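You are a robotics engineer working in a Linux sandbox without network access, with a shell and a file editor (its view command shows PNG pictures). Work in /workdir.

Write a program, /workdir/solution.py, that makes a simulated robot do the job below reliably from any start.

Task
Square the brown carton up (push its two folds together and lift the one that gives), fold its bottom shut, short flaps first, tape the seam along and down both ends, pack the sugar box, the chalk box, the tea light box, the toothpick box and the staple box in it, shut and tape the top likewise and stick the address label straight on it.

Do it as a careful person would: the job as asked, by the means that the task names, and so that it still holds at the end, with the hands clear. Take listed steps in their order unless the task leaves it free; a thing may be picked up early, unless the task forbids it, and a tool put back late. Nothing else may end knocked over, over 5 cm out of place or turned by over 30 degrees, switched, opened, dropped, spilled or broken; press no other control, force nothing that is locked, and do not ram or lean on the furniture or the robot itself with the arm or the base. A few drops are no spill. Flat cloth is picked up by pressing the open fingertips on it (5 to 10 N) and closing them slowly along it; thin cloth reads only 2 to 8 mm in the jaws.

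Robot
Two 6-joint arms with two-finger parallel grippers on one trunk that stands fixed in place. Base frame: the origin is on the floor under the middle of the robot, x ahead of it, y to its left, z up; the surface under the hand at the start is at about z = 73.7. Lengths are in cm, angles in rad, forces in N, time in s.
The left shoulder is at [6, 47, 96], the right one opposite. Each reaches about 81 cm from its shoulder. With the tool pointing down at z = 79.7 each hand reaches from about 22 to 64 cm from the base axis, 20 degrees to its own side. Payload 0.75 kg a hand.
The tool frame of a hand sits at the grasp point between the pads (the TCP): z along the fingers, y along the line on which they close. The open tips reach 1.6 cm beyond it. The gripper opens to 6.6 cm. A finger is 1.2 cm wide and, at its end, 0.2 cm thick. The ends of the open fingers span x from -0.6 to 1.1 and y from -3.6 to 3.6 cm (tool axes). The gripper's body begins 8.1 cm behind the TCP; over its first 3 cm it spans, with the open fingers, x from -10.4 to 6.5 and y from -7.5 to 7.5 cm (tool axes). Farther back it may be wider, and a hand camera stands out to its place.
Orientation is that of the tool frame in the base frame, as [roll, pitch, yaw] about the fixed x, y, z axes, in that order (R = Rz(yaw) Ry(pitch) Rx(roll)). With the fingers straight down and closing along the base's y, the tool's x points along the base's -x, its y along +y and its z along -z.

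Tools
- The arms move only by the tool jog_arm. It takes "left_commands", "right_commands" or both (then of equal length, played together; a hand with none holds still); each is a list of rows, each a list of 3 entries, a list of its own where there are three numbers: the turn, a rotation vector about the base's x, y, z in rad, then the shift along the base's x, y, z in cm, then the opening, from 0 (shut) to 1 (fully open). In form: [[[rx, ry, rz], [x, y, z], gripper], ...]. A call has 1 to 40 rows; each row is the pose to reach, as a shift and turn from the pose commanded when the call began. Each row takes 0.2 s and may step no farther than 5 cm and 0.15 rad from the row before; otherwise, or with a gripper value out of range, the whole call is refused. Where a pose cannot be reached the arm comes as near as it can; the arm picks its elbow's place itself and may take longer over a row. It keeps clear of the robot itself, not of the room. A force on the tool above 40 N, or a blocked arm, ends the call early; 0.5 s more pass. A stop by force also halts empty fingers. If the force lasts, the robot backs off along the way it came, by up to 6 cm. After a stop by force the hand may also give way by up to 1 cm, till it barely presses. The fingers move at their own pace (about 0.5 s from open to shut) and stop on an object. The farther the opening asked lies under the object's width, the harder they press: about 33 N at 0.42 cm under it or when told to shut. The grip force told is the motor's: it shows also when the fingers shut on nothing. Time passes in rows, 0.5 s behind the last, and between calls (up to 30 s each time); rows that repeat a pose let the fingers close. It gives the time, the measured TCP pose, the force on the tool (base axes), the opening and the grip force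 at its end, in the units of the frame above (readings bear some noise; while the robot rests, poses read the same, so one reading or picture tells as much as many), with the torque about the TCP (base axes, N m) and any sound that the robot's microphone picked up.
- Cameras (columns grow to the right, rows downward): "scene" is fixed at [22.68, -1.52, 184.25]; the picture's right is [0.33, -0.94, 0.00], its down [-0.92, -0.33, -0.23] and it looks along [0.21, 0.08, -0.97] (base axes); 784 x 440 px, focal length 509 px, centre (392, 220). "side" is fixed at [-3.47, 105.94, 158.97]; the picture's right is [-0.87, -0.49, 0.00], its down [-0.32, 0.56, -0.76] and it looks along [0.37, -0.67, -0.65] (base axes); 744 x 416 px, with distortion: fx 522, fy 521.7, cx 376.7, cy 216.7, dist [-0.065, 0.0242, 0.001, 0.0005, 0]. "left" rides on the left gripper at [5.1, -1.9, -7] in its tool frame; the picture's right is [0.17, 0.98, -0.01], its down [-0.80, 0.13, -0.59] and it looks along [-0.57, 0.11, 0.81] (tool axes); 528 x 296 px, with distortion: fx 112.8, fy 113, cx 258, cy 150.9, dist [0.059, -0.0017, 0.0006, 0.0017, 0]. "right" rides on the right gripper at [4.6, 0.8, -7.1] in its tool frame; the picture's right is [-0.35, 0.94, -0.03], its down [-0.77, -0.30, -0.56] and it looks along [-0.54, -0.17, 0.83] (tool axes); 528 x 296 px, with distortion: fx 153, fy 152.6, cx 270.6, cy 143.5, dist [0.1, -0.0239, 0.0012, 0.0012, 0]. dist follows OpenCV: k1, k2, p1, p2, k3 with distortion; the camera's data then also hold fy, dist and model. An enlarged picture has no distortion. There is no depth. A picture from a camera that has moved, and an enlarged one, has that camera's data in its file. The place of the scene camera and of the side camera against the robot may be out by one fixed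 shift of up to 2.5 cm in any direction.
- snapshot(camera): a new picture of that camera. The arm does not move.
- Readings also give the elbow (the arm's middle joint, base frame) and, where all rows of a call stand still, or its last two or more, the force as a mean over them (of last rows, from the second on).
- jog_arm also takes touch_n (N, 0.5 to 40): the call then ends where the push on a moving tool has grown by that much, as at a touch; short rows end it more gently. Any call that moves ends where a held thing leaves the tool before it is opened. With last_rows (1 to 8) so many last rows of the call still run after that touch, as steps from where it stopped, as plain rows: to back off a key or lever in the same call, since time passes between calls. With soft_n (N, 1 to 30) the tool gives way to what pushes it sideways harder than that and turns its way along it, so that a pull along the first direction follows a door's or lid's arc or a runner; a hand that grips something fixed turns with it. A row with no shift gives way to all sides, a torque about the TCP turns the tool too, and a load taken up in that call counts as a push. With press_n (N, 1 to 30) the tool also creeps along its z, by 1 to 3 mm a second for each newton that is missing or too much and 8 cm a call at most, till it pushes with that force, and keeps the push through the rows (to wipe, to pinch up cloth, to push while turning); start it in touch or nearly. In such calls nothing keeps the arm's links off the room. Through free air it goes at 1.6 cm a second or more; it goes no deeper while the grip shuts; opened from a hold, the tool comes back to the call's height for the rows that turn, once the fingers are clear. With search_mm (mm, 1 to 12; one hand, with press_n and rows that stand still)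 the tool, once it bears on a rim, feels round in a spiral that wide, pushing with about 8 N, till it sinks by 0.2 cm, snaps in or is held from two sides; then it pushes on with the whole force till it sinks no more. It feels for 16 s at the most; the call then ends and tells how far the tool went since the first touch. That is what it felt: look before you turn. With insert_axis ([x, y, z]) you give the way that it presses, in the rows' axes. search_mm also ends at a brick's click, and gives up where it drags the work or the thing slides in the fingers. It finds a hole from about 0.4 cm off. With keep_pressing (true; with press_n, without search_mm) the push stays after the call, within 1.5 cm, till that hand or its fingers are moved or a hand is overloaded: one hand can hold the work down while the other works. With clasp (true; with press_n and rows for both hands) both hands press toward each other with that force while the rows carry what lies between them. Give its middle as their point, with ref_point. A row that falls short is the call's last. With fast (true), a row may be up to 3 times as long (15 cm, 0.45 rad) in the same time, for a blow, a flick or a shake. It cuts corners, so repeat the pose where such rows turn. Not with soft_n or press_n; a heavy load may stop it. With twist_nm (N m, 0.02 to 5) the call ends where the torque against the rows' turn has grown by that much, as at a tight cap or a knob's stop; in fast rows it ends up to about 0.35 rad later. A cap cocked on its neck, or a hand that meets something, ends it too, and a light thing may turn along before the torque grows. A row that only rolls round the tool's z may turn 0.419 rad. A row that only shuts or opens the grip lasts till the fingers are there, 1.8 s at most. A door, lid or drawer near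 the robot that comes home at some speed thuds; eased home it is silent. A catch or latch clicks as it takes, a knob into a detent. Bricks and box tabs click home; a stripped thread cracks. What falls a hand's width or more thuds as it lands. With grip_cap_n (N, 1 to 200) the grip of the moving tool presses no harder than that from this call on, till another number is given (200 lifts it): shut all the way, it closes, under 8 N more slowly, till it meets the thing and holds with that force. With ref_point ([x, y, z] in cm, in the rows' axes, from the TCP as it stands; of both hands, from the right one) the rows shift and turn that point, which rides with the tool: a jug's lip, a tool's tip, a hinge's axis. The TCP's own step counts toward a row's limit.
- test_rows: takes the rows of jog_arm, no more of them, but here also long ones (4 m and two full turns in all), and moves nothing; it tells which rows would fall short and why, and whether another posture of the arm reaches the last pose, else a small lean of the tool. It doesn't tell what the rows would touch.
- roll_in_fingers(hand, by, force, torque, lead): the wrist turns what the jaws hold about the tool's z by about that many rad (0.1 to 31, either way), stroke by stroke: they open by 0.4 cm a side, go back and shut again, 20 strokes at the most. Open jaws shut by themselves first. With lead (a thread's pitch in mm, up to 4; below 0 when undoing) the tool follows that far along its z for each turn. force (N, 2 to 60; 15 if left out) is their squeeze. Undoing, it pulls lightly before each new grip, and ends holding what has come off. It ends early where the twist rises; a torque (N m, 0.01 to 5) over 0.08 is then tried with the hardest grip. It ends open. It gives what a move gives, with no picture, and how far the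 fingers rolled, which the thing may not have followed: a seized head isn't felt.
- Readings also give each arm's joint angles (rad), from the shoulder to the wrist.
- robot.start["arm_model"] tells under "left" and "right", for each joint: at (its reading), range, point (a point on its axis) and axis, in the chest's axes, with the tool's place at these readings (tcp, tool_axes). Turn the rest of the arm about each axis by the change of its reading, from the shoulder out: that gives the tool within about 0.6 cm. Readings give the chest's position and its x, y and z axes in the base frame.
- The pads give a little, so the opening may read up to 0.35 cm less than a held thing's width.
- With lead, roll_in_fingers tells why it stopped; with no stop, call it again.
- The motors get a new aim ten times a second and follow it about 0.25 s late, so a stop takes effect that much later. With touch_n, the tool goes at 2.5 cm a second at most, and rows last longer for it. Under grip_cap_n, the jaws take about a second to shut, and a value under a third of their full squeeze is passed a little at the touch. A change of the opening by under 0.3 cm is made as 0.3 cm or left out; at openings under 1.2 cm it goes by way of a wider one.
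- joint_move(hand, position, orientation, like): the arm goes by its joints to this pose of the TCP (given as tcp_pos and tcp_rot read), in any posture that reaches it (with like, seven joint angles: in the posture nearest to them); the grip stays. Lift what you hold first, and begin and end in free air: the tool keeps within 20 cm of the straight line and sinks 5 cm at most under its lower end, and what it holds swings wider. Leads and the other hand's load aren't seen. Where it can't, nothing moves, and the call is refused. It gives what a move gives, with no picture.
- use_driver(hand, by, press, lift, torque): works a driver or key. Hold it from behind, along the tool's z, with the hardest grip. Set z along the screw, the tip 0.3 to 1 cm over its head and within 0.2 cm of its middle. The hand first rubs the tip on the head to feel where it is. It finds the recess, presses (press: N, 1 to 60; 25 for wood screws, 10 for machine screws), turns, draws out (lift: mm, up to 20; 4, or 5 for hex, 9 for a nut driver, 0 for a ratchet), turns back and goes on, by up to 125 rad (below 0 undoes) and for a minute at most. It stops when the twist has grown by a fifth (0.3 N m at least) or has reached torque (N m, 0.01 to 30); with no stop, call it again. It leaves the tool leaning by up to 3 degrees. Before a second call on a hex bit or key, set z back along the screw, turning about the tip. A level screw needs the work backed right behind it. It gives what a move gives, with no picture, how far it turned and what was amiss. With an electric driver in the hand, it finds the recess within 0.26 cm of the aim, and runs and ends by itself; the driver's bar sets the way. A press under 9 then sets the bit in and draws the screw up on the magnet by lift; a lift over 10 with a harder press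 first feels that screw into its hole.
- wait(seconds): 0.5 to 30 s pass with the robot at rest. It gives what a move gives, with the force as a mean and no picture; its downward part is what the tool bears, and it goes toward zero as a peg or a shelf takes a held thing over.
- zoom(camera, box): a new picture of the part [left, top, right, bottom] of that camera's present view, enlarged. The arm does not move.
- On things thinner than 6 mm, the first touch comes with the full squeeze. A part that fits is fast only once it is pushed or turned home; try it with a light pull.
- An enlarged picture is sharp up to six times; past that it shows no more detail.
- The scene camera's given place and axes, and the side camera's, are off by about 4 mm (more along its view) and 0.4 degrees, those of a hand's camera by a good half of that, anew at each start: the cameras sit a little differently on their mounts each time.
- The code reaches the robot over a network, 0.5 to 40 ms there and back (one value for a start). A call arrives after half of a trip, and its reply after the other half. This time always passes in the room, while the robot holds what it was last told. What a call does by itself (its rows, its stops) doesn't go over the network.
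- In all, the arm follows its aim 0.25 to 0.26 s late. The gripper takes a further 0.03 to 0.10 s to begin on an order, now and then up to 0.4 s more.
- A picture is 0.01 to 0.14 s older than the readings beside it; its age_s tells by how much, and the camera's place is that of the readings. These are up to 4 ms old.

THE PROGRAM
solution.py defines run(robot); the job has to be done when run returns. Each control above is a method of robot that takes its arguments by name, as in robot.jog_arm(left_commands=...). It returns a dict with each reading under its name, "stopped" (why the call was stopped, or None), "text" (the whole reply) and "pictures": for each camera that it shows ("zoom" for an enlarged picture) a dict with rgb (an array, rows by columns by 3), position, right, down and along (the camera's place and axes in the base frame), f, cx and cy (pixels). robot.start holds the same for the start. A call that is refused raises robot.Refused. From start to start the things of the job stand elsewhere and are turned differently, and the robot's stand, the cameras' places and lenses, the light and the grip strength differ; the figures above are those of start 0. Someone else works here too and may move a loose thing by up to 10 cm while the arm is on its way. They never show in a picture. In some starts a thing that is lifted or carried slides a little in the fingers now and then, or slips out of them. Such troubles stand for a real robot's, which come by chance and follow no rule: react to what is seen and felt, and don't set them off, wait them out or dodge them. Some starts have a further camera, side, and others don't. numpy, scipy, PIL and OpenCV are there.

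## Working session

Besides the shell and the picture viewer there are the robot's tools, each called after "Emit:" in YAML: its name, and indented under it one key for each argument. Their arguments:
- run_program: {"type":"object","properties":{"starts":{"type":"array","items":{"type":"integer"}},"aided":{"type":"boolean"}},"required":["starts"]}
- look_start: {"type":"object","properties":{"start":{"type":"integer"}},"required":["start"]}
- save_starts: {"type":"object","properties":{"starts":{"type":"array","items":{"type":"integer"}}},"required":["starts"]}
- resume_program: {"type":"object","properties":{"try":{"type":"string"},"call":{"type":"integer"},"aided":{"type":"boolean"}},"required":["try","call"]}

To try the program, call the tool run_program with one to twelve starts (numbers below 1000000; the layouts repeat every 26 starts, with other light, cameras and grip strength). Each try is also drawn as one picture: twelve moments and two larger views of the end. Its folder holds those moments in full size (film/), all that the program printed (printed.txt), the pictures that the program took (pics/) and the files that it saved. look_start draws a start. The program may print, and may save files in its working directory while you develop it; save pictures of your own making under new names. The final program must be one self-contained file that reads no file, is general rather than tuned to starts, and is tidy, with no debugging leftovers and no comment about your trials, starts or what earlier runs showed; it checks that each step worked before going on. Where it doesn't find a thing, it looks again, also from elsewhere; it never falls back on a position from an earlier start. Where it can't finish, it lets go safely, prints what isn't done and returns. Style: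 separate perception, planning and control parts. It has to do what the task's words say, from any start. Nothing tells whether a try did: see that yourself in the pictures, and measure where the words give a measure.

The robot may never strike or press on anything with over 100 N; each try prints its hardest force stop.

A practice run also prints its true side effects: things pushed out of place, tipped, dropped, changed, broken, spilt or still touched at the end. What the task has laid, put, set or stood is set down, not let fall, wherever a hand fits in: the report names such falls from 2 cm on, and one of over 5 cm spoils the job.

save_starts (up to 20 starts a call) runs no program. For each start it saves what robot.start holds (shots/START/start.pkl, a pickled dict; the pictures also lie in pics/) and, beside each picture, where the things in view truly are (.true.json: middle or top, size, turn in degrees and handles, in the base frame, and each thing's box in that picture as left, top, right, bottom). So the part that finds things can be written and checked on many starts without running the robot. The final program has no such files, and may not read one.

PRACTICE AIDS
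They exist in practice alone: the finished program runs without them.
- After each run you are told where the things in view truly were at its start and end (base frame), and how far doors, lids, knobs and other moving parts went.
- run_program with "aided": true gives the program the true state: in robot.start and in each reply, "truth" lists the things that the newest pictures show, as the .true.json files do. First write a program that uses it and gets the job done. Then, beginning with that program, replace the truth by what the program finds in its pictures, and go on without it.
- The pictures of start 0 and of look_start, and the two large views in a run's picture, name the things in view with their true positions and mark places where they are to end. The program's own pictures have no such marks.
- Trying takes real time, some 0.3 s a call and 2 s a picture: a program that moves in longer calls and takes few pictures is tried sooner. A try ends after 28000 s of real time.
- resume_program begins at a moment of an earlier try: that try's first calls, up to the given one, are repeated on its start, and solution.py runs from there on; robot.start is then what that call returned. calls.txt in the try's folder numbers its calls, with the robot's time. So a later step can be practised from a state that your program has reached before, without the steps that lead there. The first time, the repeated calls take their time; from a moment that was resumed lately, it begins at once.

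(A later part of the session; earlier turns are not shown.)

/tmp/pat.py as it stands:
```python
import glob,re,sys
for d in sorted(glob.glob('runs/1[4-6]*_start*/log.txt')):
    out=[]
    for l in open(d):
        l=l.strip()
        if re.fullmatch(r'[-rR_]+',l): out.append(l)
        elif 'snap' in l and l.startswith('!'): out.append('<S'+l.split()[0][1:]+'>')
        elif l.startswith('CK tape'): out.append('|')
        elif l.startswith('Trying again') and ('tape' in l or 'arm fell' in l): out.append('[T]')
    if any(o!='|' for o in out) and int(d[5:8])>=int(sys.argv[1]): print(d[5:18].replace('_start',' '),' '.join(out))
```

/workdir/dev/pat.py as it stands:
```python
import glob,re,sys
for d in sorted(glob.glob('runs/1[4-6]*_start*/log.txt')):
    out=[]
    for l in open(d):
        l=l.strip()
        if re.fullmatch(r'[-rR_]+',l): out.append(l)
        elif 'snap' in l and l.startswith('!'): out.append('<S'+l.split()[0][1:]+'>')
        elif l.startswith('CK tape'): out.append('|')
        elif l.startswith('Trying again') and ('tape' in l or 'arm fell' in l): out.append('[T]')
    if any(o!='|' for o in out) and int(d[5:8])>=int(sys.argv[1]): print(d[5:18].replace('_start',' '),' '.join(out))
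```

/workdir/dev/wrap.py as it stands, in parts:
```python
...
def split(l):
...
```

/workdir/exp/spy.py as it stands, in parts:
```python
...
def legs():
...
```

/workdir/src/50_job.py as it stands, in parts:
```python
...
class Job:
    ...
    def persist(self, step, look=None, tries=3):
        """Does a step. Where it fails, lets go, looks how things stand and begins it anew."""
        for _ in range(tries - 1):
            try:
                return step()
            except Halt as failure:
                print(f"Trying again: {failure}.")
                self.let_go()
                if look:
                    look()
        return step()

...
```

Emit:
run_program:
  starts: [1047,1064,1065,1071,1072,1074,1084,1089,1034,1097,1098,1099]
  aided: true

```text
start 1047: the program ran to its end; ended at 1852 s after 876 calls; force stops 0; side effects: none; picture: runs/168_start1047/film.png
truly, at the start (base frame, cm): brown carton middle [38.9, -8.8, 74.2], turned -93.0 degrees; sugar box middle [63.4, 9.7, 75.7], turned -60.0 degrees; brown carton inside top [34.5, -8.7, 81.8], turned -93.0 degrees; chalk box middle [40.9, 35.8, 75.0], turned -121.0 degrees; tea light box middle [51.4, 32.3, 75.6], turned 3.0 degrees; toothpick box middle [57.2, 1.0, 75.6], turned 62.0 degrees; staple box middle [40.8, 12.4, 75.2], turned -178.0 degrees; address label middle [29.7, -58.0, 81.4], turned -90.0 degrees; brown carton left bottom flap middle [30.6, -5.5, 74.8], turned to 0.0 degrees (shut 90.0, open 0.0); brown carton left wall middle [39.0, -5.8, 74.8], turned to 2.0 degrees (shut 90.0, open 0.0); brown carton back bottom flap middle [29.4, -23.4, 75.0], turned to 0.1 degrees (shut 90.0, open 0.0); brown carton back wall middle [38.2, -23.8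, 75.0], turned to 178.0 degrees (shut 90.0, open 0.0); brown carton front bottom flap middle [30.0, -8.4, 74.2], turned to 0.0 degrees (shut 90.0, open 0.0); brown carton left top flap middle [47.5, -6.2, 74.8], turned to 0.0 degrees (shut 90.0, open 0.0); brown carton back top flap middle [47.1, -24.2, 75.0], turned to 0.0 degrees (shut 90.0, open 0.0); brown carton front top flap middle [47.8, -9.2, 74.2], turned to 0.0 degrees (shut 90.0, open 0.0)
truly, at the end (base frame, cm): brown carton middle [45.7, 9.7, 79.2], turned -37.0 degrees; sugar box middle [40.3, 3.1, 76.1], turned -128.0 degrees; brown carton inside top [41.1, 3.6, 74.7], turned -37.0 degrees; chalk box middle [40.8, 3.4, 79.0], turned 54.0 degrees; tea light box middle [45.7, -0.8, 76.3], turned -132.0 degrees; toothpick box middle [34.4, 8.0, 76.4], turned 51.0 degrees; staple box middle [41.6, 5.3, 81.4], turned 53.0 degrees; address label middle [39.5, 0.8, 84.4], turned 53.0 degrees; label feeder middle [30.1, -56.2, 77.7], turned -90.0 degrees
truly, parts that move: brown carton left bottom flap turns from 90 (shut) to 0 (open) degrees: 0 at the start, -12.8 to 122.3 on the way, 89.7 at the end; brown carton left wall turns from 90 (shut) to 0 (open) degrees: 2 at the start, 2 to 135 on the way, 91.7 at the end; brown carton back bottom flap turns from 90 (shut) to 0 (open) degrees: 0.1 at the start, -0.9 to 90.3 on the way, 90 at the end; brown carton back wall turns from 90 (shut) to 0 (open) degrees: 178 at the start, 45 to 178 on the way, 88.3 at the end; brown carton front bottom flap turns from 90 (shut) to 0 (open) degrees: 0 at the start, 0 to 90.3 on the way, 90 at the end; brown carton left top flap turns from 90 (shut) to 0 (open) degrees: 0 at the start, -12.6 to 124.7 on the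 way, 90 at the end; brown carton back top flap turns from 90 (shut) to 0 (open) degrees: 0 at the start, -94.2 to 90.3 on the way, 90.3 at the end; brown carton front top flap turns from 90 (shut) to 0 (open) degrees: 0 at the start, -5.4 to 90.3 on the way, 90.2 at the end

start 1064: the program ran to its end; ended at 1609 s after 732 calls; force stops 0; side effects: none; picture: runs/168_start1064/film.png
truly, at the start (base frame, cm): brown carton middle [43.5, 6.8, 73.8], turned -85.0 degrees; sugar box middle [49.6, 48.1, 75.4], turned 167.0 degrees; brown carton inside top [39.1, 6.4, 81.5], turned -85.0 degrees; chalk box middle [64.7, 32.5, 74.7], turned -83.0 degrees; tea light box middle [49.2, 26.4, 75.3], turned -92.0 degrees; toothpick box middle [61.9, 15.2, 75.3], turned -70.0 degrees; staple box middle [39.0, 33.7, 74.9], turned -55.0 degrees; address label middle [41.2, -45.7, 81.1], turned -127.0 degrees; brown carton back bottom flap middle [36.0, -8.9, 74.7], turned to 0.0 degrees (shut 90.0, open 0.0); brown carton front bottom flap middle [34.7, 6.0, 73.8], turned to 0.0 degrees (shut 90.0, open 0.0); brown carton left bottom flap middle [34.8, 9.0, 74.4], turned to 0.0 degrees (shut 90.0, open 0.0); brown carton left wall middle [43.3, 9.8, 74.4], turned to 2.0 degrees (shut 90.0, open 0.0); brown carton back wall middle [44.8, -8.2, 74.7], turned to 178.0 degrees (shut 90.0, open 0.0); brown carton left top flap middle [51.7, 10.5, 74.4], turned to 0.0 degrees (shut 90.0, open 0.0); brown carton front top flap middle [52.4, 7.5, 73.8], turned to 0.0 degrees (shut 90.0, open 0.0); brown carton back top flap middle [53.7, -7.4, 74.7], turned to 0.0 degrees (shut 90.0, open 0.0)
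truly, at the end (base frame, cm): brown carton middle [45.3, 12.3, 78.9], turned -32.0 degrees; sugar box middle [40.4, 4.9, 75.8], turned 57.0 degrees; brown carton inside top [41.2, 5.8, 74.4], turned -32.0 degrees; chalk box middle [40.8, 5.6, 78.7], turned -122.0 degrees; tea light box middle [45.9, 1.0, 76.0], turned -123.0 degrees; toothpick box middle [34.5, 10.1, 76.0], turned -127.0 degrees; staple box middle [42.0, 7.2, 81.1], turned -124.0 degrees; address label middle [40.1, 3.2, 84.1], turned 57.0 degrees
truly, parts that move: brown carton back bottom flap turns from 90 (shut) to 0 (open) degrees: 0 at the start, -0.3 to 90.3 on the way, 90 at the end; brown carton front bottom flap turns from 90 (shut) to 0 (open) degrees: 0 at the start, 0 to 90.3 on the way, 90 at the end; brown carton left bottom flap turns from 90 (shut) to 0 (open) degrees: 0 at the start, -14.3 to 127.1 on the way, 89.7 at the end; brown carton left wall turns from 90 (shut) to 0 (open) degrees: 2 at the start, 2 to 135 on the way, 91.2 at the end; brown carton back wall turns from 90 (shut) to 0 (open) degrees: 178 at the start, 45 to 178 on the way, 88.8 at the end; brown carton left top flap turns from 90 (shut) to 0 (open) degrees: 0 at the start, -13.2 to 124.3 on the way, 90 at the end; brown carton front top flap turns from 90 (shut) to 0 (open) degrees: 0 at the start, -4.8 to 90.3 on the way, 90.2 at the end; brown carton back top flap turns from 90 (shut) to 0 (open) degrees: 0 at the start, -97.7 to 90.3 on the way, 90.3 at the end

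start 1065: the program ran to its end; ended at 1625 s after 754 calls; force stops 0; side effects: none; picture: runs/168_start1065/film.png
truly, at the start (base frame, cm): brown carton middle [38.2, 11.3, 73.9], turned -86.0 degrees; sugar box middle [29.0, 32.9, 75.6], turned 89.0 degrees; brown carton inside top [33.7, 11.0, 81.6], turned -86.0 degrees; chalk box middle [41.4, 45.3, 74.9], turned -132.0 degrees; tea light box middle [42.6, 28.1, 75.5], turned -57.0 degrees; toothpick box middle [51.9, 40.7, 75.5], turned 73.0 degrees; staple box middle [55.2, 30.1, 75.1], turned -160.0 degrees; address label middle [55.3, -39.1, 81.3], turned -81.0 degrees; brown carton back bottom flap middle [30.2, -4.2, 74.9], turned to 0.0 degrees (shut 90.0, open 0.0); brown carton front bottom flap middle [29.3, 10.8, 73.9], turned to 0.0 degrees (shut 90.0, open 0.0); brown carton back wall middle [39.1, -3.7, 74.9], turned to 178.0 degrees (shut 90.0, open 0.0); brown carton left bottom flap middle [29.5, 13.8, 74.6], turned to 0.0 degrees (shut 90.0, open 0.0); brown carton left wall middle [38.0, 14.3, 74.6], turned to 2.0 degrees (shut 90.0, open 0.0); brown carton back top flap middle [48.0, -3.1, 74.9], turned to 0.0 degrees (shut 90.0, open 0.0); brown carton front top flap middle [47.0, 11.9, 73.9], turned to 0.0 degrees (shut 90.0, open 0.0); brown carton left top flap middle [46.5, 14.8, 74.6], turned to 0.0 degrees (shut 90.0, open 0.0)
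truly, at the end (base frame, cm): brown carton middle [46.2, 13.3, 79.0], turned -35.0 degrees; sugar box middle [41.3, 6.6, 75.9], turned 55.0 degrees; brown carton inside top [41.8, 7.0, 74.5], turned -35.0 degrees; chalk box middle [41.4, 6.6, 78.8], turned 55.0 degrees; tea light box middle [46.2, 1.7, 76.2], turned -125.0 degrees; toothpick box middle [34.8, 11.3, 76.2], turned 54.0 degrees; staple box middle [42.0, 8.1, 81.2], turned 56.0 degrees; address label middle [40.2, 4.1, 84.3], turned 58.0 degrees
truly, parts that move: brown carton back bottom flap turns from 90 (shut) to 0 (open) degrees: 0 at the start, -0.3 to 90.3 on the way, 90 at the end; brown carton front bottom flap turns from 90 (shut) to 0 (open) degrees: 0 at the start, 0 to 90.3 on the way, 90 at the end; brown carton back wall turns from 90 (shut) to 0 (open) degrees: 178 at the start, 45 to 178 on the way, 89.3 at the end; brown carton left bottom flap turns from 90 (shut) to 0 (open) degrees: 0 at the start, -14.7 to 124.5 on the way, 89.7 at the end; brown carton left wall turns from 90 (shut) to 0 (open) degrees: 2 at the start, 2 to 135 on the way, 90.7 at the end; brown carton back top flap turns from 90 (shut) to 0 (open) degrees: 0 at the start, -95.4 to 90.3 on the way, 90.3 at the end; brown carton front top flap turns from 90 (shut) to 0 (open) degrees: 0 at the start, -5.4 to 90.3 on the way, 90.1 at the end; brown carton left top flap turns from 90 (shut) to 0 (open) degrees: 0 at the start, -13.4 to 123.8 on the way, 90 at the end

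start 1071: the program ran to its end; ended at 1602 s after 742 calls; force stops 0; side effects: none; picture: runs/168_start1071/film.png
truly, at the start (base frame, cm): brown carton middle [44.4, 4.8, 73.6], turned -79.0 degrees; sugar box middle [37.7, 21.6, 75.3], turned -52.0 degrees; brown carton inside top [40.0, 4.0, 81.3], turned -79.0 degrees; chalk box middle [61.8, 30.2, 74.6], turned -99.0 degrees; tea light box middle [37.8, 37.2, 75.2], turned -15.0 degrees; toothpick box middle [54.6, 28.4, 75.2], turned 81.0 degrees; staple box middle [59.2, 14.1, 74.8], turned 117.0 degrees; address label middle [37.5, -52.3, 81.0], turned -117.0 degrees; brown carton back bottom flap middle [38.5, -11.5, 74.6], turned to 0.0 degrees (shut 90.0, open 0.0); brown carton front bottom flap middle [35.7, 3.2, 73.6], turned to 0.0 degrees (shut 90.0, open 0.0); brown carton left bottom flap middle [35.5, 6.2, 74.3], turned to 0.0 degrees (shut 90.0, open 0.0); brown carton back wall middle [47.2, -9.9, 74.6], turned to 178.0 degrees (shut 90.0, open 0.0); brown carton left wall middle [43.9, 7.8, 74.3], turned to 2.0 degrees (shut 90.0, open 0.0); brown carton left top flap middle [52.2, 9.4, 74.3], turned to 0.0 degrees (shut 90.0, open 0.0); brown carton back top flap middle [55.9, -8.2, 74.6], turned to 0.0 degrees (shut 90.0, open 0.0); brown carton front top flap middle [53.1, 6.5, 73.6], turned to 0.0 degrees (shut 90.0, open 0.0)
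truly, at the end (base frame, cm): brown carton middle [45.1, 10.0, 78.7], turned -35.0 degrees; sugar box middle [39.9, 3.6, 75.8], turned -125.0 degrees; brown carton inside top [40.7, 3.8, 74.2], turned -35.0 degrees; chalk box middle [40.5, 3.3, 78.6], turned -125.0 degrees; tea light box middle [45.0, 0.2, 75.9], turned -125.0 degrees; toothpick box middle [33.8, 7.9, 75.9], turned 55.0 degrees; staple box middle [41.4, 4.6, 81.1], turned 55.0 degrees; address label middle [39.1, 1.1, 84.0], turned 56.0 degrees
truly, parts that move: brown carton back bottom flap turns from 90 (shut) to 0 (open) degrees: 0 at the start, -0.1 to 90.3 on the way, 90 at the end; brown carton front bottom flap turns from 90 (shut) to 0 (open) degrees: 0 at the start, 0 to 90.3 on the way, 90 at the end; brown carton left bottom flap turns from 90 (shut) to 0 (open) degrees: 0 at the start, -13.1 to 128.4 on the way, 89.7 at the end; brown carton back wall turns from 90 (shut) to 0 (open) degrees: 178 at the start, 45 to 178 on the way, 90.1 at the end; brown carton left wall turns from 90 (shut) to 0 (open) degrees: 2 at the start, 2 to 135 on the way, 89.9 at the end; brown carton left top flap turns from 90 (shut) to 0 (open) degrees: 0 at the start, -12.5 to 126 on the way, 90 at the end; brown carton back top flap turns from 90 (shut) to 0 (open) degrees: 0 at the start, -99.4 to 90.3 on the way, 90.3 at the end; brown carton front top flap turns from 90 (shut) to 0 (open) degrees: 0 at the start, -4.7 to 90.3 on the way, 90.2 at the end

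start 1072: the program ran to its end; ended at 1612 s after 823 calls; force stops 0; side effects: none; picture: runs/168_start1072/film.png
truly, at the start (base frame, cm): sugar box middle [65.6, 18.5, 76.7], turned 86.0 degrees; brown carton inside top [37.9, 2.0, 82.7], turned -91.0 degrees; chalk box middle [45.2, 41.3, 76.0], turned 118.0 degrees; tea light box middle [56.1, 33.4, 76.6], turned -40.0 degrees; toothpick box middle [41.2, 26.0, 76.6], turned 14.0 degrees; staple box middle [51.0, 24.2, 76.2], turned 71.0 degrees; address label middle [47.7, -47.8, 82.4], turned -105.0 degrees; brown carton back bottom flap middle [33.1, -12.8, 76.0], turned to 0.0 degrees (shut 90.0, open 0.0); brown carton front bottom flap middle [33.4, 2.1, 75.1], turned to 0.0 degrees (shut 90.0, open 0.0); brown carton left bottom flap middle [33.9, 5.1, 75.7], turned to 0.0 degrees (shut 90.0, open 0.0); brown carton back wall middle [41.9, -13.1, 76.0], turned to 178.0 degrees (shut 90.0, open 0.0); brown carton left wall middle [42.4, 4.9, 75.7], turned to 2.0 degrees (shut 90.0, open 0.0); brown carton back top flap middle [50.8, -13.3, 76.0], turned to 0.0 degrees (shut 90.0, open 0.0); brown carton left top flap middle [50.9, 4.7, 75.7], turned to 0.0 degrees (shut 90.0, open 0.0); brown carton front top flap middle [51.2, 1.7, 75.1], turned to 0.0 degrees (shut 90.0, open 0.0)
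truly, at the end (base frame, cm): brown carton middle [45.4, 11.0, 80.1], turned -39.0 degrees; sugar box middle [40.2, 4.5, 77.0], turned 50.0 degrees; brown carton inside top [40.6, 5.1, 75.7], turned -39.0 degrees; chalk box middle [40.4, 4.5, 79.9], turned 51.0 degrees; tea light box middle [45.3, 0.3, 77.3], turned -130.0 degrees; toothpick box middle [34.1, 9.8, 77.3], turned -129.0 degrees; staple box middle [41.5, 6.1, 82.3], turned 51.0 degrees; address label middle [39.0, 2.5, 85.4], turned 51.0 degrees
truly, parts that move: brown carton back bottom flap turns from 90 (shut) to 0 (open) degrees: 0 at the start, -0.7 to 90.3 on the way, 90 at the end; brown carton front bottom flap turns from 90 (shut) to 0 (open) degrees: 0 at the start, 0 to 90.3 on the way, 90 at the end; brown carton left bottom flap turns from 90 (shut) to 0 (open) degrees: 0 at the start, -13.7 to 129.5 on the way, 89.7 at the end; brown carton back wall turns from 90 (shut) to 0 (open) degrees: 178 at the start, 45 to 178 on the way, 90.5 at the end; brown carton left wall turns from 90 (shut) to 0 (open) degrees: 2 at the start, 2 to 135 on the way, 89.5 at the end; brown carton back top flap turns from 90 (shut) to 0 (open) degrees: 0 at the start, -96.7 to 90.3 on the way, 90.3 at the end; brown carton left top flap turns from 90 (shut) to 0 (open) degrees: 0 at the start, -12.5 to 128.3 on the way, 90 at the end; brown carton front top flap turns from 90 (shut) to 0 (open) degrees: 0 at the start, -5.1 to 90.3 on the way, 90.2 at the end

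start 1074: the program ran to its end; ended at 1745 s after 857 calls; force stops 0; side effects: none; picture: runs/168_start1074/film.png
truly, at the start (base frame, cm): brown carton middle [41.4, 16.9, 75.0], turned -95.0 degrees; sugar box middle [42.0, 39.1, 76.6], turned 71.0 degrees; brown carton inside top [36.9, 17.3, 82.7], turned -95.0 degrees; chalk box middle [69.9, 18.6, 75.9], turned -6.0 degrees; tea light box middle [60.2, 28.2, 76.5], turned -22.0 degrees; toothpick box middle [73.2, 31.4, 76.5], turned 80.0 degrees; staple box middle [54.7, 52.5, 76.1], turned 83.0 degrees; address label middle [40.8, -36.7, 82.3], turned -79.0 degrees; brown carton back bottom flap middle [31.3, 2.7, 75.9], turned to 0.0 degrees (shut 90.0, open 0.0); brown carton back wall middle [40.2, 2.0, 75.9], turned to 178.0 degrees (shut 90.0, open 0.0); brown carton front bottom flap middle [32.5, 17.6, 75.0], turned to 0.0 degrees (shut 90.0, open 0.0); brown carton left bottom flap middle [33.1, 20.6, 75.7], turned to 0.0 degrees (shut 90.0, open 0.0); brown carton back top flap middle [49.1, 1.3, 75.9], turned to 0.0 degrees (shut 90.0, open 0.0); brown carton left wall middle [41.6, 19.9, 75.7], turned to 2.0 degrees (shut 90.0, open 0.0); brown carton front top flap middle [50.2, 16.2, 75.0], turned to 0.0 degrees (shut 90.0, open 0.0); brown carton left top flap middle [50.1, 19.2, 75.7], turned to 0.0 degrees (shut 90.0, open 0.0)
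truly, at the end (base frame, cm): brown carton middle [45.2, 10.1, 80.1], turned -39.0 degrees; sugar box middle [39.3, 3.4, 77.0], turned -129.0 degrees; brown carton inside top [40.3, 4.1, 75.6], turned -39.0 degrees; chalk box middle [39.7, 4.1, 79.9], turned -130.0 degrees; tea light box middle [44.5, -1.0, 77.2], turned -128.0 degrees; toothpick box middle [33.4, 8.8, 77.3], turned 49.0 degrees; staple box middle [41.1, 5.5, 82.3], turned -129.0 degrees; address label middle [38.5, 2.2, 85.3], turned 49.0 degrees
truly, parts that move: brown carton back bottom flap turns from 90 (shut) to 0 (open) degrees: 0 at the start, -0.5 to 90.3 on the way, 90 at the end; brown carton back wall turns from 90 (shut) to 0 (open) degrees: 178 at the start, 45 to 178 on the way, 88.5 at the end; brown carton front bottom flap turns from 90 (shut) to 0 (open) degrees: 0 at the start, 0 to 90.3 on the way, 90 at the end; brown carton left bottom flap turns from 90 (shut) to 0 (open) degrees: 0 at the start, -15.1 to 126.4 on the way, 89.7 at the end; brown carton back top flap turns from 90 (shut) to 0 (open) degrees: 0 at the start, -97.2 to 90.3 on the way, 90.2 at the end; brown carton left wall turns from 90 (shut) to 0 (open) degrees: 2 at the start, 2 to 135 on the way, 91.5 at the end; brown carton front top flap turns from 90 (shut) to 0 (open) degrees: 0 at the start, -5.1 to 90.3 on the way, 90.2 at the end; brown carton left top flap turns from 90 (shut) to 0 (open) degrees: 0 at the start, -12.9 to 127.3 on the way, 89.9 at the end

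start 1084: the program ran to its end; ended at 1786 s after 842 calls; force stops 0; side effects: none; picture: runs/168_start1084/film.png
truly, at the start (base frame, cm): brown carton middle [46.1, 15.1, 74.0], turned -104.0 degrees; sugar box middle [58.1, 31.8, 75.6], turned 43.0 degrees; brown carton inside top [41.8, 16.2, 81.7], turned -104.0 degrees; chalk box middle [65.6, 15.1, 74.9], turned 61.0 degrees; tea light box middle [50.9, 48.5, 75.5], turned -110.0 degrees; toothpick box middle [45.1, 36.9, 75.5], turned 15.0 degrees; staple box middle [64.5, 41.4, 75.1], turned -37.0 degrees; address label middle [41.4, -36.5, 81.3], turned -104.0 degrees; brown carton back bottom flap middle [33.9, 2.7, 74.9], turned to 0.0 degrees (shut 90.0, open 0.0); brown carton left bottom flap middle [38.6, 20.1, 74.7], turned to 0.0 degrees (shut 90.0, open 0.0); brown carton back wall middle [42.5, 0.5, 74.9], turned to 178.0 degrees (shut 90.0, open 0.0); brown carton front bottom flap middle [37.5, 17.2, 74.0], turned to 0.0 degrees (shut 90.0, open 0.0); brown carton left wall middle [46.9, 18.0, 74.7], turned to 2.0 degrees (shut 90.0, open 0.0); red tape gun middle [38.6, -18.1, 76.7], turned 13.0 degrees; brown carton back top flap middle [51.1, -1.6, 74.9], turned to 0.0 degrees (shut 90.0, open 0.0); brown carton left top flap middle [55.1, 16.0, 74.7], turned to 0.0 degrees (shut 90.0, open 0.0)
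truly, at the end (base frame, cm): brown carton middle [45.1, 16.8, 79.1], turned -37.0 degrees; sugar box middle [39.8, 10.5, 76.0], turned -127.0 degrees; brown carton inside top [40.4, 10.7, 74.6], turned -37.0 degrees; chalk box middle [39.6, 10.0, 78.9], turned 52.0 degrees; tea light box middle [44.8, 6.1, 76.2], turned 53.0 degrees; toothpick box middle [33.2, 14.8, 76.3], turned 51.0 degrees; staple box middle [41.4, 12.3, 81.3], turned 52.0 degrees; address label middle [38.9, 8.2, 84.3], turned 52.0 degrees
truly, parts that move: brown carton back bottom flap turns from 90 (shut) to 0 (open) degrees: 0 at the start, -1.3 to 90.3 on the way, 90 at the end; brown carton left bottom flap turns from 90 (shut) to 0 (open) degrees: 0 at the start, -13.4 to 126.6 on the way, 89.7 at the end; brown carton back wall turns from 90 (shut) to 0 (open) degrees: 178 at the start, 45 to 178 on the way, 88.6 at the end; brown carton front bottom flap turns from 90 (shut) to 0 (open) degrees: 0 at the start, 0 to 90.3 on the way, 90 at the end; brown carton left wall turns from 90 (shut) to 0 (open) degrees: 2 at the start, 2 to 135 on the way, 91.4 at the end; brown carton back top flap turns from 90 (shut) to 0 (open) degrees: 0 at the start, -96.1 to 90.3 on the way, 90.3 at the end; brown carton left top flap turns from 90 (shut) to 0 (open) degrees: 0 at the start, -13 to 126.9 on the way, 90 at the end; brown carton front top flap turns from 90 (shut) to 0 (open) degrees: 0 at the start, -4.9 to 90.3 on the way, 90.2 at the end

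start 1089: the program ran to its end; ended at 1661 s after 792 calls; force stops 0; side effects: none; picture: runs/168_start1089/film.png
truly, at the start (base frame, cm): brown carton middle [40.2, 1.5, 74.8], turned -69.0 degrees; sugar box middle [51.8, 28.9, 76.4], turned 20.0 degrees; brown carton inside top [36.1, -0.1, 82.5], turned -69.0 degrees; chalk box middle [55.3, 43.5, 75.7], turned 96.0 degrees; tea light box middle [36.0, 27.8, 76.3], turned 124.0 degrees; toothpick box middle [34.4, 37.9, 76.3], turned -155.0 degrees; staple box middle [39.8, 18.3, 75.9], turned 49.0 degrees; address label middle [60.8, -46.9, 82.1], turned -41.0 degrees; brown carton left bottom flap middle [31.2, 1.3, 75.5], turned to 0.0 degrees (shut 90.0, open 0.0); brown carton front bottom flap middle [31.9, -1.6, 74.8], turned to 0.0 degrees (shut 90.0, open 0.0); brown carton left top flap middle [47.1, 7.3, 75.5], turned to 0.0 degrees (shut 90.0, open 0.0); brown carton back bottom flap middle [37.2, -15.7, 75.7], turned to 0.0 degrees (shut 90.0, open 0.0); brown carton left wall middle [39.2, 4.3, 75.5], turned to 2.0 degrees (shut 90.0, open 0.0); brown carton front top flap middle [48.6, 4.6, 74.8], turned to 0.0 degrees (shut 90.0, open 0.0); brown carton back wall middle [45.5, -12.5, 75.7], turned to 178.0 degrees (shut 90.0, open 0.0); brown carton right wall middle [46.6, -15.4, 75.1], turned to 2.0 degrees (shut 90.0, open 0.0)
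truly, at the end (base frame, cm): brown carton middle [45.1, 9.6, 79.9], turned -38.0 degrees; sugar box middle [39.9, 2.8, 76.8], turned -128.0 degrees; brown carton inside top [40.3, 3.6, 75.4], turned -38.0 degrees; chalk box middle [40.2, 3.1, 79.7], turned 52.0 degrees; tea light box middle [45.4, -1.2, 77.0], turned 53.0 degrees; toothpick box middle [33.8, 7.6, 77.1], turned 52.0 degrees; staple box middle [41.7, 4.7, 82.1], turned -127.0 degrees; address label middle [39.2, 0.5, 85.1], turned 52.0 degrees
truly, parts that move: brown carton left bottom flap turns from 90 (shut) to 0 (open) degrees: 0 at the start, -14.7 to 128.2 on the way, 89.7 at the end; brown carton front bottom flap turns from 90 (shut) to 0 (open) degrees: 0 at the start, 0 to 90.3 on the way, 90 at the end; brown carton left top flap turns from 90 (shut) to 0 (open) degrees: 0 at the start, -13 to 125.3 on the way, 90 at the end; brown carton back bottom flap turns from 90 (shut) to 0 (open) degrees: 0 at the start, -1.2 to 90.3 on the way, 90 at the end; brown carton left wall turns from 90 (shut) to 0 (open) degrees: 2 at the start, 2 to 135 on the way, 87.5 at the end; brown carton front top flap turns from 90 (shut) to 0 (open) degrees: 0 at the start, -4.4 to 90.3 on the way, 90.1 at the end; brown carton back wall turns from 90 (shut) to 0 (open) degrees: 178 at the start, 45 to 178 on the way, 92.5 at the end; brown carton right wall turns from 90 (shut) to 0 (open) degrees: 2 at the start, 2 to 135 on the way, 87.5 at the end

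start 1034: the program ran to its end; ended at 1632 s after 720 calls; force stops 0; side effects: none; picture: runs/168_start1034/film.png
truly, at the start (base frame, cm): brown carton middle [46.6, 2.3, 74.0], turned -98.0 degrees; sugar box middle [34.5, 44.3, 75.6], turned -142.0 degrees; brown carton inside top [42.2, 2.9, 81.7], turned -98.0 degrees; chalk box middle [38.3, 25.6, 74.9], turned 102.0 degrees; tea light box middle [25.4, 33.4, 75.5], turned 112.0 degrees; toothpick box middle [29.8, 18.8, 75.5], turned -47.0 degrees; staple box middle [52.2, 25.6, 75.1], turned 176.0 degrees; address label middle [52.6, -46.8, 81.3], turned -100.0 degrees; brown carton back bottom flap middle [35.7, -11.3, 74.9], turned to 0.0 degrees (shut 90.0, open 0.0); brown carton front bottom flap middle [37.8, 3.6, 74.0], turned to 0.0 degrees (shut 90.0, open 0.0); brown carton left bottom flap middle [38.6, 6.5, 74.6], turned to 0.0 degrees (shut 90.0, open 0.0); brown carton right bottom flap middle [35.7, -14.3, 74.3], turned to -0.0 degrees (shut 90.0, open 0.0); brown carton back wall middle [44.5, -12.5, 74.9], turned to 178.0 degrees (shut 90.0, open 0.0); brown carton left wall middle [47.1, 5.3, 74.6], turned to 2.0 degrees (shut 90.0, open 0.0); brown carton back top flap middle [53.3, -13.8, 74.9], turned to 0.0 degrees (shut 90.0, open 0.0); brown carton front top flap middle [55.4, 1.1, 74.0], turned to 0.0 degrees (shut 90.0, open 0.0)
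truly, at the end (base frame, cm): brown carton middle [46.0, 9.9, 79.1], turned -39.0 degrees; sugar box middle [40.5, 3.6, 76.0], turned 52.0 degrees; brown carton inside top [41.2, 3.9, 74.6], turned -39.0 degrees; chalk box middle [41.0, 4.0, 78.9], turned 52.0 degrees; tea light box middle [46.0, -0.5, 76.2], turned -129.0 degrees; toothpick box middle [34.2, 8.7, 76.2], turned -131.0 degrees; staple box middle [42.4, 5.6, 81.3], turned 51.0 degrees; address label middle [39.3, 1.7, 84.3], turned 51.0 degrees
truly, parts that move: brown carton back bottom flap turns from 90 (shut) to 0 (open) degrees: 0 at the start, -0.1 to 90.3 on the way, 90 at the end; brown carton front bottom flap turns from 90 (shut) to 0 (open) degrees: 0 at the start, 0 to 90.3 on the way, 90 at the end; brown carton left bottom flap turns from 90 (shut) to 0 (open) degrees: 0 at the start, -13.4 to 129 on the way, 89.7 at the end; brown carton right bottom flap turns from 90 (shut) to 0 (open) degrees: -0 at the start, -13.8 to 129.8 on the way, 89.7 at the end; brown carton back wall turns from 90 (shut) to 0 (open) degrees: 178 at the start, 45 to 178 on the way, 87.8 at the end; brown carton left wall turns from 90 (shut) to 0 (open) degrees: 2 at the start, 2 to 135 on the way, 92.2 at the end; brown carton back top flap turns from 90 (shut) to 0 (open) degrees: 0 at the start, -98.9 to 90.3 on the way, 90.3 at the end; brown carton front top flap turns from 90 (shut) to 0 (open) degrees: 0 at the start, -4.3 to 90.3 on the way, 90.2 at the end

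start 1097: the program ran to its end; ended at 2241 s after 1095 calls; force stops 0; side effects: none; picture: runs/168_start1097/film.png
truly, at the start (base frame, cm): brown carton middle [44.4, 4.8, 73.4], turned -79.0 degrees; sugar box middle [37.7, 21.6, 75.0], turned -52.0 degrees; brown carton inside top [40.0, 4.0, 81.1], turned -79.0 degrees; chalk box middle [61.8, 30.2, 74.3], turned -99.0 degrees; tea light box middle [37.8, 37.2, 74.9], turned -15.0 degrees; toothpick box middle [54.6, 28.4, 74.9], turned 81.0 degrees; staple box middle [59.2, 14.1, 74.5], turned 117.0 degrees; address label middle [37.5, -52.3, 80.7], turned -117.0 degrees; brown carton back bottom flap middle [38.5, -11.5, 74.3], turned to 0.0 degrees (shut 90.0, open 0.0); brown carton front bottom flap middle [35.7, 3.2, 73.4], turned to 0.0 degrees (shut 90.0, open 0.0); brown carton left bottom flap middle [35.5, 6.2, 74.1], turned to 0.0 degrees (shut 90.0, open 0.0); brown carton back wall middle [47.2, -9.9, 74.3], turned to 178.0 degrees (shut 90.0, open 0.0); brown carton left wall middle [43.9, 7.8, 74.1], turned to 2.0 degrees (shut 90.0, open 0.0); brown carton back top flap middle [55.9, -8.2, 74.3], turned to 0.0 degrees (shut 90.0, open 0.0); brown carton front top flap middle [53.1, 6.5, 73.4], turned to 0.0 degrees (shut 90.0, open 0.0); brown carton left top flap middle [52.2, 9.4, 74.1], turned to 0.0 degrees (shut 90.0, open 0.0)
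truly, at the end (base frame, cm): brown carton middle [44.2, 11.1, 78.5], turned -40.0 degrees; sugar box middle [38.8, 4.7, 75.4], turned -129.0 degrees; brown carton inside top [39.3, 5.2, 74.0], turned -40.0 degrees; chalk box middle [39.0, 4.8, 78.3], turned -129.0 degrees; tea light box middle [44.0, 0.4, 75.6], turned -129.0 degrees; toothpick box middle [32.6, 9.7, 75.7], turned 48.0 degrees; staple box middle [40.1, 6.4, 80.7], turned 51.0 degrees; address label middle [37.5, 2.6, 83.7], turned 50.0 degrees
truly, parts that move: brown carton back bottom flap turns from 90 (shut) to 0 (open) degrees: 0 at the start, -0.2 to 90.3 on the way, 90 at the end; brown carton front bottom flap turns from 90 (shut) to 0 (open) degrees: 0 at the start, -0.8 to 90.3 on the way, 90 at the end; brown carton left bottom flap turns from 90 (shut) to 0 (open) degrees: 0 at the start, -12.8 to 129.9 on the way, 89.7 at the end; brown carton back wall turns from 90 (shut) to 0 (open) degrees: 178 at the start, 45 to 178 on the way, 88.9 at the end; brown carton left wall turns from 90 (shut) to 0 (open) degrees: 2 at the start, 2 to 135 on the way, 91.1 at the end; brown carton back top flap turns from 90 (shut) to 0 (open) degrees: 0 at the start, -106.7 to 90.3 on the way, 90.3 at the end; brown carton front top flap turns from 90 (shut) to 0 (open) degrees: 0 at the start, -5.1 to 90.3 on the way, 90.2 at the end; brown carton left top flap turns from 90 (shut) to 0 (open) degrees: 0 at the start, -12.6 to 130.4 on the way, 90 at the end

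start 1098: the program ran to its end; ended at 1599 s after 751 calls; force stops 0; side effects: none; picture: runs/168_start1098/film.png
truly, at the start (base frame, cm): brown carton middle [37.4, 2.8, 73.3], turned -91.0 degrees; sugar box middle [60.7, 19.4, 75.0], turned 86.0 degrees; brown carton inside top [32.9, 2.9, 81.0], turned -91.0 degrees; chalk box middle [40.3, 42.1, 74.3], turned 118.0 degrees; tea light box middle [51.2, 34.2, 74.9], turned -40.0 degrees; toothpick box middle [36.3, 26.8, 74.9], turned 14.0 degrees; staple box middle [46.1, 25.1, 74.5], turned 71.0 degrees; address label middle [42.7, -47.0, 80.7], turned -105.0 degrees; brown carton back wall middle [37.0, -12.2, 74.2], turned to 178.0 degrees (shut 90.0, open 0.0); brown carton back bottom flap middle [28.1, -12.0, 74.2], turned to 0.0 degrees (shut 90.0, open 0.0); brown carton back top flap middle [45.9, -12.4, 74.2], turned to 0.0 degrees (shut 90.0, open 0.0); brown carton front bottom flap middle [28.5, 3.0, 73.3], turned to 0.0 degrees (shut 90.0, open 0.0); brown carton left wall middle [37.5, 5.8, 74.0], turned to 2.0 degrees (shut 90.0, open 0.0); brown carton left bottom flap middle [29.0, 6.0, 74.0], turned to 0.0 degrees (shut 90.0, open 0.0); brown carton front top flap middle [46.3, 2.6, 73.3], turned to 0.0 degrees (shut 90.0, open 0.0); brown carton left top flap middle [46.0, 5.6, 74.0], turned to 0.0 degrees (shut 90.0, open 0.0)
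truly, at the end (base frame, cm): brown carton middle [46.9, 11.6, 78.4], turned -37.0 degrees; sugar box middle [41.2, 4.3, 75.3], turned 53.0 degrees; brown carton inside top [42.3, 5.5, 73.9], turned -37.0 degrees; chalk box middle [41.7, 4.8, 78.2], turned 54.0 degrees; tea light box middle [46.6, 0.0, 75.6], turned -126.0 degrees; toothpick box middle [35.2, 9.6, 75.6], turned -130.0 degrees; staple box middle [42.8, 6.4, 80.6], turned 55.0 degrees; address label middle [40.3, 3.2, 83.6], turned 54.0 degrees
truly, parts that move: brown carton back wall turns from 90 (shut) to 0 (open) degrees: 178 at the start, 45 to 178 on the way, 88.1 at the end; brown carton back bottom flap turns from 90 (shut) to 0 (open) degrees: 0 at the start, -0.5 to 90.3 on the way, 90 at the end; brown carton back top flap turns from 90 (shut) to 0 (open) degrees: 0 at the start, -98.3 to 90.3 on the way, 90.3 at the end; brown carton front bottom flap turns from 90 (shut) to 0 (open) degrees: 0 at the start, 0 to 90.3 on the way, 90 at the end; brown carton left wall turns from 90 (shut) to 0 (open) degrees: 2 at the start, 2 to 135 on the way, 91.9 at the end; brown carton left bottom flap turns from 90 (shut) to 0 (open) degrees: 0 at the start, -13.7 to 129.1 on the way, 89.7 at the end; brown carton front top flap turns from 90 (shut) to 0 (open) degrees: 0 at the start, -5 to 90.3 on the way, 90.2 at the end; brown carton left top flap turns from 90 (shut) to 0 (open) degrees: 0 at the start, -13.5 to 130.9 on the way, 90 at the end

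start 1099: the program ran to its end; ended at 1644 s after 785 calls; force stops 0; side effects: none; picture: runs/168_start1099/film.png
truly, at the start (base frame, cm): sugar box middle [63.4, 9.7, 75.5], turned -60.0 degrees; brown carton inside top [34.5, -8.7, 81.6], turned -93.0 degrees; chalk box middle [40.9, 35.8, 74.8], turned -121.0 degrees; tea light box middle [51.3, 32.3, 75.4], turned 3.0 degrees; toothpick box middle [57.2, 1.0, 75.4], turned 62.0 degrees; staple box middle [40.8, 12.4, 75.0], turned -178.0 degrees; address label middle [29.7, -58.0, 81.2], turned -90.0 degrees; brown carton left bottom flap middle [30.6, -5.4, 74.6], turned to 0.0 degrees (shut 90.0, open 0.0); brown carton front bottom flap middle [30.0, -8.4, 73.9], turned to 0.0 degrees (shut 90.0, open 0.0); brown carton left wall middle [39.0, -5.8, 74.6], turned to 2.0 degrees (shut 90.0, open 0.0); brown carton back bottom flap middle [29.4, -23.4, 74.7], turned to 0.1 degrees (shut 90.0, open 0.0); brown carton back wall middle [38.2, -23.8, 74.7], turned to 178.0 degrees (shut 90.0, open 0.0); brown carton left top flap middle [47.5, -6.2, 74.6], turned to 0.0 degrees (shut 90.0, open 0.0); brown carton front top flap middle [47.8, -9.2, 73.9], turned to 0.0 degrees (shut 90.0, open 0.0); brown carton back top flap middle [47.1, -24.2, 74.7], turned to 0.0 degrees (shut 90.0, open 0.0); red tape gun middle [41.4, -39.3, 76.6], turned -43.0 degrees
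truly, at the end (base frame, cm): brown carton middle [45.6, 10.5, 78.9], turned -37.0 degrees; sugar box middle [39.9, 3.8, 75.8], turned -126.0 degrees; brown carton inside top [40.9, 4.4, 74.5], turned -37.0 degrees; chalk box middle [40.5, 4.0, 78.7], turned 53.0 degrees; tea light box middle [45.9, -0.7, 76.1], turned -129.0 degrees; toothpick box middle [34.3, 8.3, 76.1], turned 55.0 degrees; staple box middle [41.4, 5.4, 81.1], turned 55.0 degrees; address label middle [39.0, 2.0, 84.2], turned 53.0 degrees; label feeder middle [30.8, -57.2, 77.4], turned -87.0 degrees
truly, parts that move: brown carton left bottom flap turns from 90 (shut) to 0 (open) degrees: 0 at the start, -13.5 to 127.4 on the way, 89.7 at the end; brown carton front bottom flap turns from 90 (shut) to 0 (open) degrees: 0 at the start, 0 to 90.3 on the way, 90 at the end; brown carton left wall turns from 90 (shut) to 0 (open) degrees: 2 at the start, 2 to 135 on the way, 91.3 at the end; brown carton back bottom flap turns from 90 (shut) to 0 (open) degrees: 0.1 at the start, 0.1 to 90.3 on the way, 90 at the end; brown carton back wall turns from 90 (shut) to 0 (open) degrees: 178 at the start, 45 to 178 on the way, 88.7 at the end; brown carton left top flap turns from 90 (shut) to 0 (open) degrees: 0 at the start, -13.5 to 131.2 on the way, 90 at the end; brown carton front top flap turns from 90 (shut) to 0 (open) degrees: 0 at the start, -4.6 to 90.3 on the way, 90.2 at the end; brown carton back top flap turns from 90 (shut) to 0 (open) degrees: 0 at the start, -97.8 to 90.3 on the way, 90.3 at the end
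```

```bash
cd /workdir; python3 dev/pat.py 168; for d in runs/168_*; do echo "$d: $(grep -h '^Trying\|^FAIL\|^LOW tape' $d/log.txt | sed 's/Trying again: //' | cut -c1-70 | uniq -c | tr -s ' ' | tr '\n' ';')"; done
cat > /tmp/l.py <<'E'
import glob,sys,numpy as np,cv2
from PIL import Image
L=[]
for f in sorted(glob.glob('/workdir/runs/%s_*/v*_legs.png'%sys.argv[1])):
    x=np.array(Image.open(f)); x=np.pad(x,((0,3),(0,254-x.shape[1]),(0,0))); cv2.putText(x,f.split('/')[-2][-4:],(3,170),0,.45,(255,255,0),1); L.append(x)
L+=[0*L[0]]*(-len(L)%4)
Image.fromarray(np.vstack([np.hstack(L[i:i+4]) for i in range(0,len(L),4)])).save('/workdir/view/legs.png')
E
python3 /tmp/l.py 168
```

```text
168 1034 r--R-R r-RRR r-RRR -rRR <S263> | -r-R-R -rRRR r-RRR -rRR <S600> |
168 1047 r--R-R -rRRR -rRRR -rRR <S325> | r--_-R ----RRR ----RRR r-RR <S763> |
168 1064 r--R-R r-RRR -rRRR r-RR <S256> | r--R-R -rRRR -rRRR r-R_R <S624> |
168 1065 r--R-R -rRRR -rRRR r-RR <S286> | r--R-R -r-RRR -rRRR r-RR <S648> |
168 1071 r--R-R r-RRR r-RRR -rRR <S260> | r--R-R r-RRR -rRRR r-R_R <S633> |
168 1072 r--R-R -rRRR r-RRR r-RR <S288> | r--R-R -r-RRR -rRRR r-RR <S697> |
168 1074 r--R-R ------RRR ------RRR rr_R_ <S290> | r--R-R r-RRR r-RRR r-RR <S737> |
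168 1084 r--R-R ----RRR ----RRR r_RR <S328> | r--R-R r-RRR r-RRR -rRR <S707> |
168 1089 r--R-R rRRR r-RRR -rR_R <S302> | r--R-R rRRR -----RRR r-RR <S664> |
168 1097 r--R-R -rRRR -rRRR r-_R_ <S301> | -r-R-R -r-RRR --RRR <S720> -r_RR <S725> [T] r--_-R <S803> --rRRR [T] <S819> r--R-R --rRRR --rRRR r-RR <S978> |
168 1098 r--R-R -rRRR r-RRR r-RR <S270> | r--R-R -rRRR -rRRR r-R_R <S634> |
168 1099 r--R-R ------RRR -----RRR r-RR <S314> | r--R-R -rRRR r-RRR r-RR <S687> |
runs/168_start1034: 
runs/168_start1047:  1 the staple box is not where it was seen.; 1 the fingers came down on something at the chalk box.; 2 stopped in row 3 (left hand): the held thing left the tool.; 1 stopped in row 1 (left hand): the held thing left the tool.;
runs/168_start1064: 
runs/168_start1065:  1 stopped in row 5 (left hand): the held thing left the tool.;
runs/168_start1071: 
runs/168_start1072: 
runs/168_start1074: 
runs/168_start1084:  1 the fold did not give.;
runs/168_start1089: 
runs/168_start1097:  1 the sugar box cannot be gripped where it lies now.; 1 stopped in row 3 (left hand): the held thing left the tool.; 1 stopped in row 1 (left hand): the held thing left the tool.; 1 the tape has snapped before its end.; 1 the tape has snapped at the carton's edge.; 1 stopped in row 6 (right hand): the held thing left the tool.; 1 stopped in row 10 (right hand): the held thing left the tool.;
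runs/168_start1098: 
runs/168_start1099: 
```

View /workdir/view/legs.png

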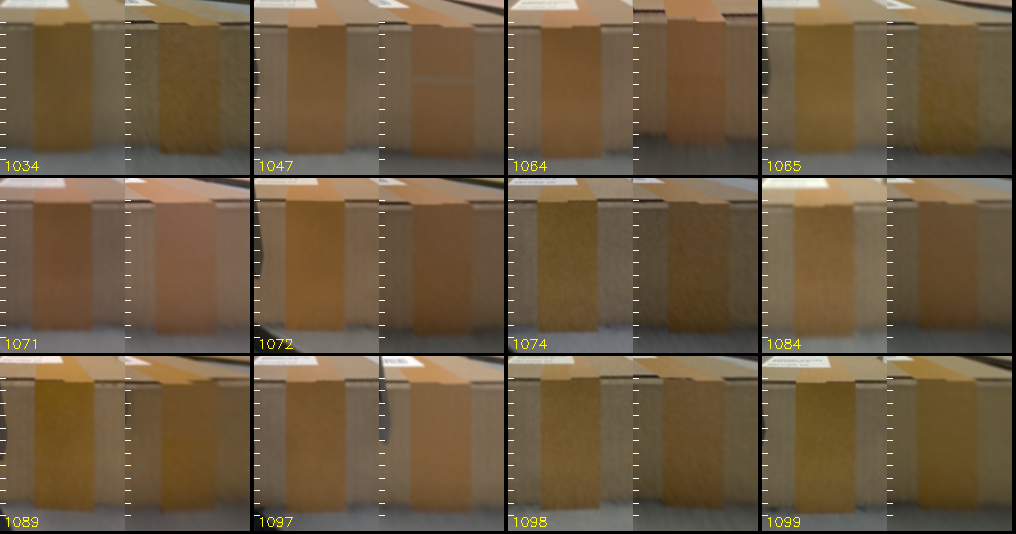

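```bash
cd /workdir && show(){ awk -v a=$2 -v b=$3 '{ if (match($1,/^[#!][0-9]+/)) k=substr($1,2)+0; if (k>=a && k<=b) print }' runs/$1/log.txt | cut -d'|' -f1 | grep -v '^#[0-9]* l [^r]*$' | cut -c1-130; }; show 168_start1097 672 723; echo; show 168_start1097 793 806;  echo; grep "held#\|fit#" runs/168_start1097/log.txt | cut -c1-100
```

```text
#672 r [ 61.4 -20.8  84.3] e [ 0.   0.2 -1.1] F [ 6 -1 -2] o 2.2 
  !672  heard: rip
#673 r [ 62.2 -22.1  84.4] e [ 0.2 -0.5 -1.3] F [  5   1 -10] o 2.2 
#674 r [ 61.4 -21.2  84.5] e [ 0.  -0.2 -1.2] F [  8  -2 -10] o 2.2 
  !674  heard: rip
#675 r [ 62.3 -22.2  84.7] e [ 0.1 -0.4 -1.3] F [  5   2 -11] o 2.2 
#676 r [ 61.6 -21.4  84.7] e [ 0.1 -0.2 -1.3] F [  8  -2 -11] o 2.2 
  !676  heard: rip
-r-R-R
#677 r [ 62.5 -22.1  85.2] e [ 0.2 -0.3 -0.7] F [-2 -1 -4] o 2.2 
#678 r [ 46.2  -6.3 103.9] e [ 0.2 -0.3 -1.3] F [ 4  3 -9] o 2.2 
  held#679 [ 4.   0.  -0.2] rel107 G[ 5.1  0.6 -0.7] rel107 tw0 ca1
#680 r [ 46.2  -6.2 104. ] e [ 0.2 -0.5 -1.5] F [  1   1 -10] o 2.2 
#681 r [ 46.2  -6.2 104.2] e [ 0.2 -0.5 -1.2] F [ 0  0 -2] o 2.2 
#682 r [ 46.2  -6.2 103.9] e [ 0.1 -0.5 -0.3] F [-3 -3  9] o 2.2 
  !682  heard: rip
#683 r [ 46.2  -6.2 104. ] e [ 0.2 -0.4  0.1] F [-3 -3 12] o 2.2 
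#684 r [ 44.8  -4.7 103.9] e [ 0.9 -1.   0.3] F [-1 -4 13] o 2.2 
  !684  heard: rip
#685 r [ 42.7  -2.5 104. ] e [ 0.9 -0.9  0.4] F [ 0 -3 12] o 2.2 
  !685  heard: rip
#686 r [ 40.7  -0.5 104. ] e [ 1.  -0.9  0.4] F [ 1 -4 12] o 2.2 
  !686  heard: rip
-r-RRR
#687 r [ 41.4  -1.2 105.4] e [ 0.5 -0.4 -1.1] F [ 3  5 -8] o 2.2 
  !687  heard: rip
#693 l [41.9 -3.3 79.5] e [ 0.1 -0.   0.2] F [-5  7  2] o 6.6 r [ 51.6 -13.9 105.4] e [ 0.2 -0.5 -1.1] F [-2  0 -8] o 2.2 
#701 r [ 51.4 -12.9 104.4] e [ 0.3 -0.2 -1.1] F [-4 -2 -2] o 2.2 
#702 r [ 51.4 -12.8 103.9] e [ 0.3 -0.2 -1.5] F [ 1  0 -2] o 2.2 
#703 r [ 51.2 -12.9 103.9] e [ 0.1 -0.3 -0.1] F [-2  0 10] o 2.2 
#704 r [ 49.5 -10.5 103.9] e [ 0.8 -0.9  0.2] F [-1 -4 10] o 2.2 
  !704  heard: rip
#705 r [ 47.2  -7.3 104. ] e [ 0.7 -0.9  0.3] F [-1 -3 10] o 2.2 
  !705  heard: rip
#706 r [ 44.9  -4.3 103.9] e [ 0.8 -0.9  0.3] F [ 1 -4 10] o 2.2 
  !706  heard: rip
--RRR
  !707  heard: rip
#709 r [31.5 14.8 86.4] e [ 0.2 -0.4 -1.1] F [-1 -5 -1] o 2.2 
#715 r [32.2 14.3 86.2] e [ 0.5 -0.5 -1.2] F [ 0  1 -3] o 2.2 
#716 r [32.6 13.9 85.7] e [ 0.6 -0.7 -1.7] F [-2  7 -5] o 2.2 
#717 r [32.3 13.6 86.1] e [-0.1 -0.4 -1.3] F [-2 10 -9] o 2.2 
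  !717  heard: rip
#718 r [32.4 13.6 84.9] e [-0.3 -0.1 -0.9] F [-6  0 -1] o 2.2 
#719 r [32.3 13.5 83.4] e [-0.5  0.1 -0.9] F [-6  0 -1] o 2.2 
  !719  heard: rip
#720 r [32.3 13.5 82.7] e [-0.5  0.  -0.9] F [-6  1  0] o 2.2 
  !720  heard: snap, rip
-r_RR
#721 r [31.9 14.2 83.1] e [ 0.2 -0.6 -1.8] F [-1 -2 -5] o 2.2 

#793 r [ 60.9 -22.4  87.8] e [-0.1 -0.  -0.2] F [-3 -1  0] o 2.2 
#796 r [ 60.3 -22.   85.2] e [-0.2  0.1 -0.3] F [-3 -1  0] o 2.2 
#797 r [ 59.6 -20.9  84.8] e [-0.4  0.6 -0.4] F [ 3 -2 -2] o 2.2 
  !797  heard: rip
#798 r [ 59.4 -21.1  84.8] e [-0.1 -0.1 -0.4] F [ 4 -3 -3] o 2.2 
#799 r [ 60.1 -21.7  85.1] e [-0.1  0.  -0.4] F [  4   2 -10] o 2.2 
#800 r [ 59.7 -21.3  85.1] e [ 0.1 -0.3 -0.4] F [ 8 -3 -9] o 2.2 
#801 r [ 60.  -21.6  85.4] e [-0.2  0.  -0.4] F [  4   3 -11] o 2.2 
#802 r [ 59.1 -20.   86.1] e [-0.5  1.   0.2] F [ 5  1 -6] o 2.2 
  !802  heard: rip
r--_-R
#803 r [ 60.6 -22.2  86.5] e [ 0.2 -0.2  0.6] F [-3 -1 -2] o 2.2 
  !803  heard: snap
#804 r [ 45.7  -5.3 104.5] e [-0.   0.  -0.3] F [ 0  0 -9] o 2.2 
  held#805 [4.4 0.  0.1] rel104 G[ 5.4  0.6 -0.6] rel103 tw0 ca-2
#806 r [ 45.8  -5.2 104.8] e [ 0.1 -0.  -0.3] F [ 0  0 -8] o 2.2 

  held#258 [ 4.   0.  -0.1] rel107 G[ 5.   0.8 -0.8] rel107 tw0 ca-1
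  held#679 [ 4.   0.  -0.2] rel107 G[ 5.1  0.6 -0.7] rel107 tw0 ca1
  held#805 [4.4 0.  0.1] rel104 G[ 5.4  0.6 -0.6] rel103 tw0 ca-2
  held#934 [4.1 0.  0.6] rel113 G[ 5.1  0.6 -0.1] rel113 tw0 ca-2
```

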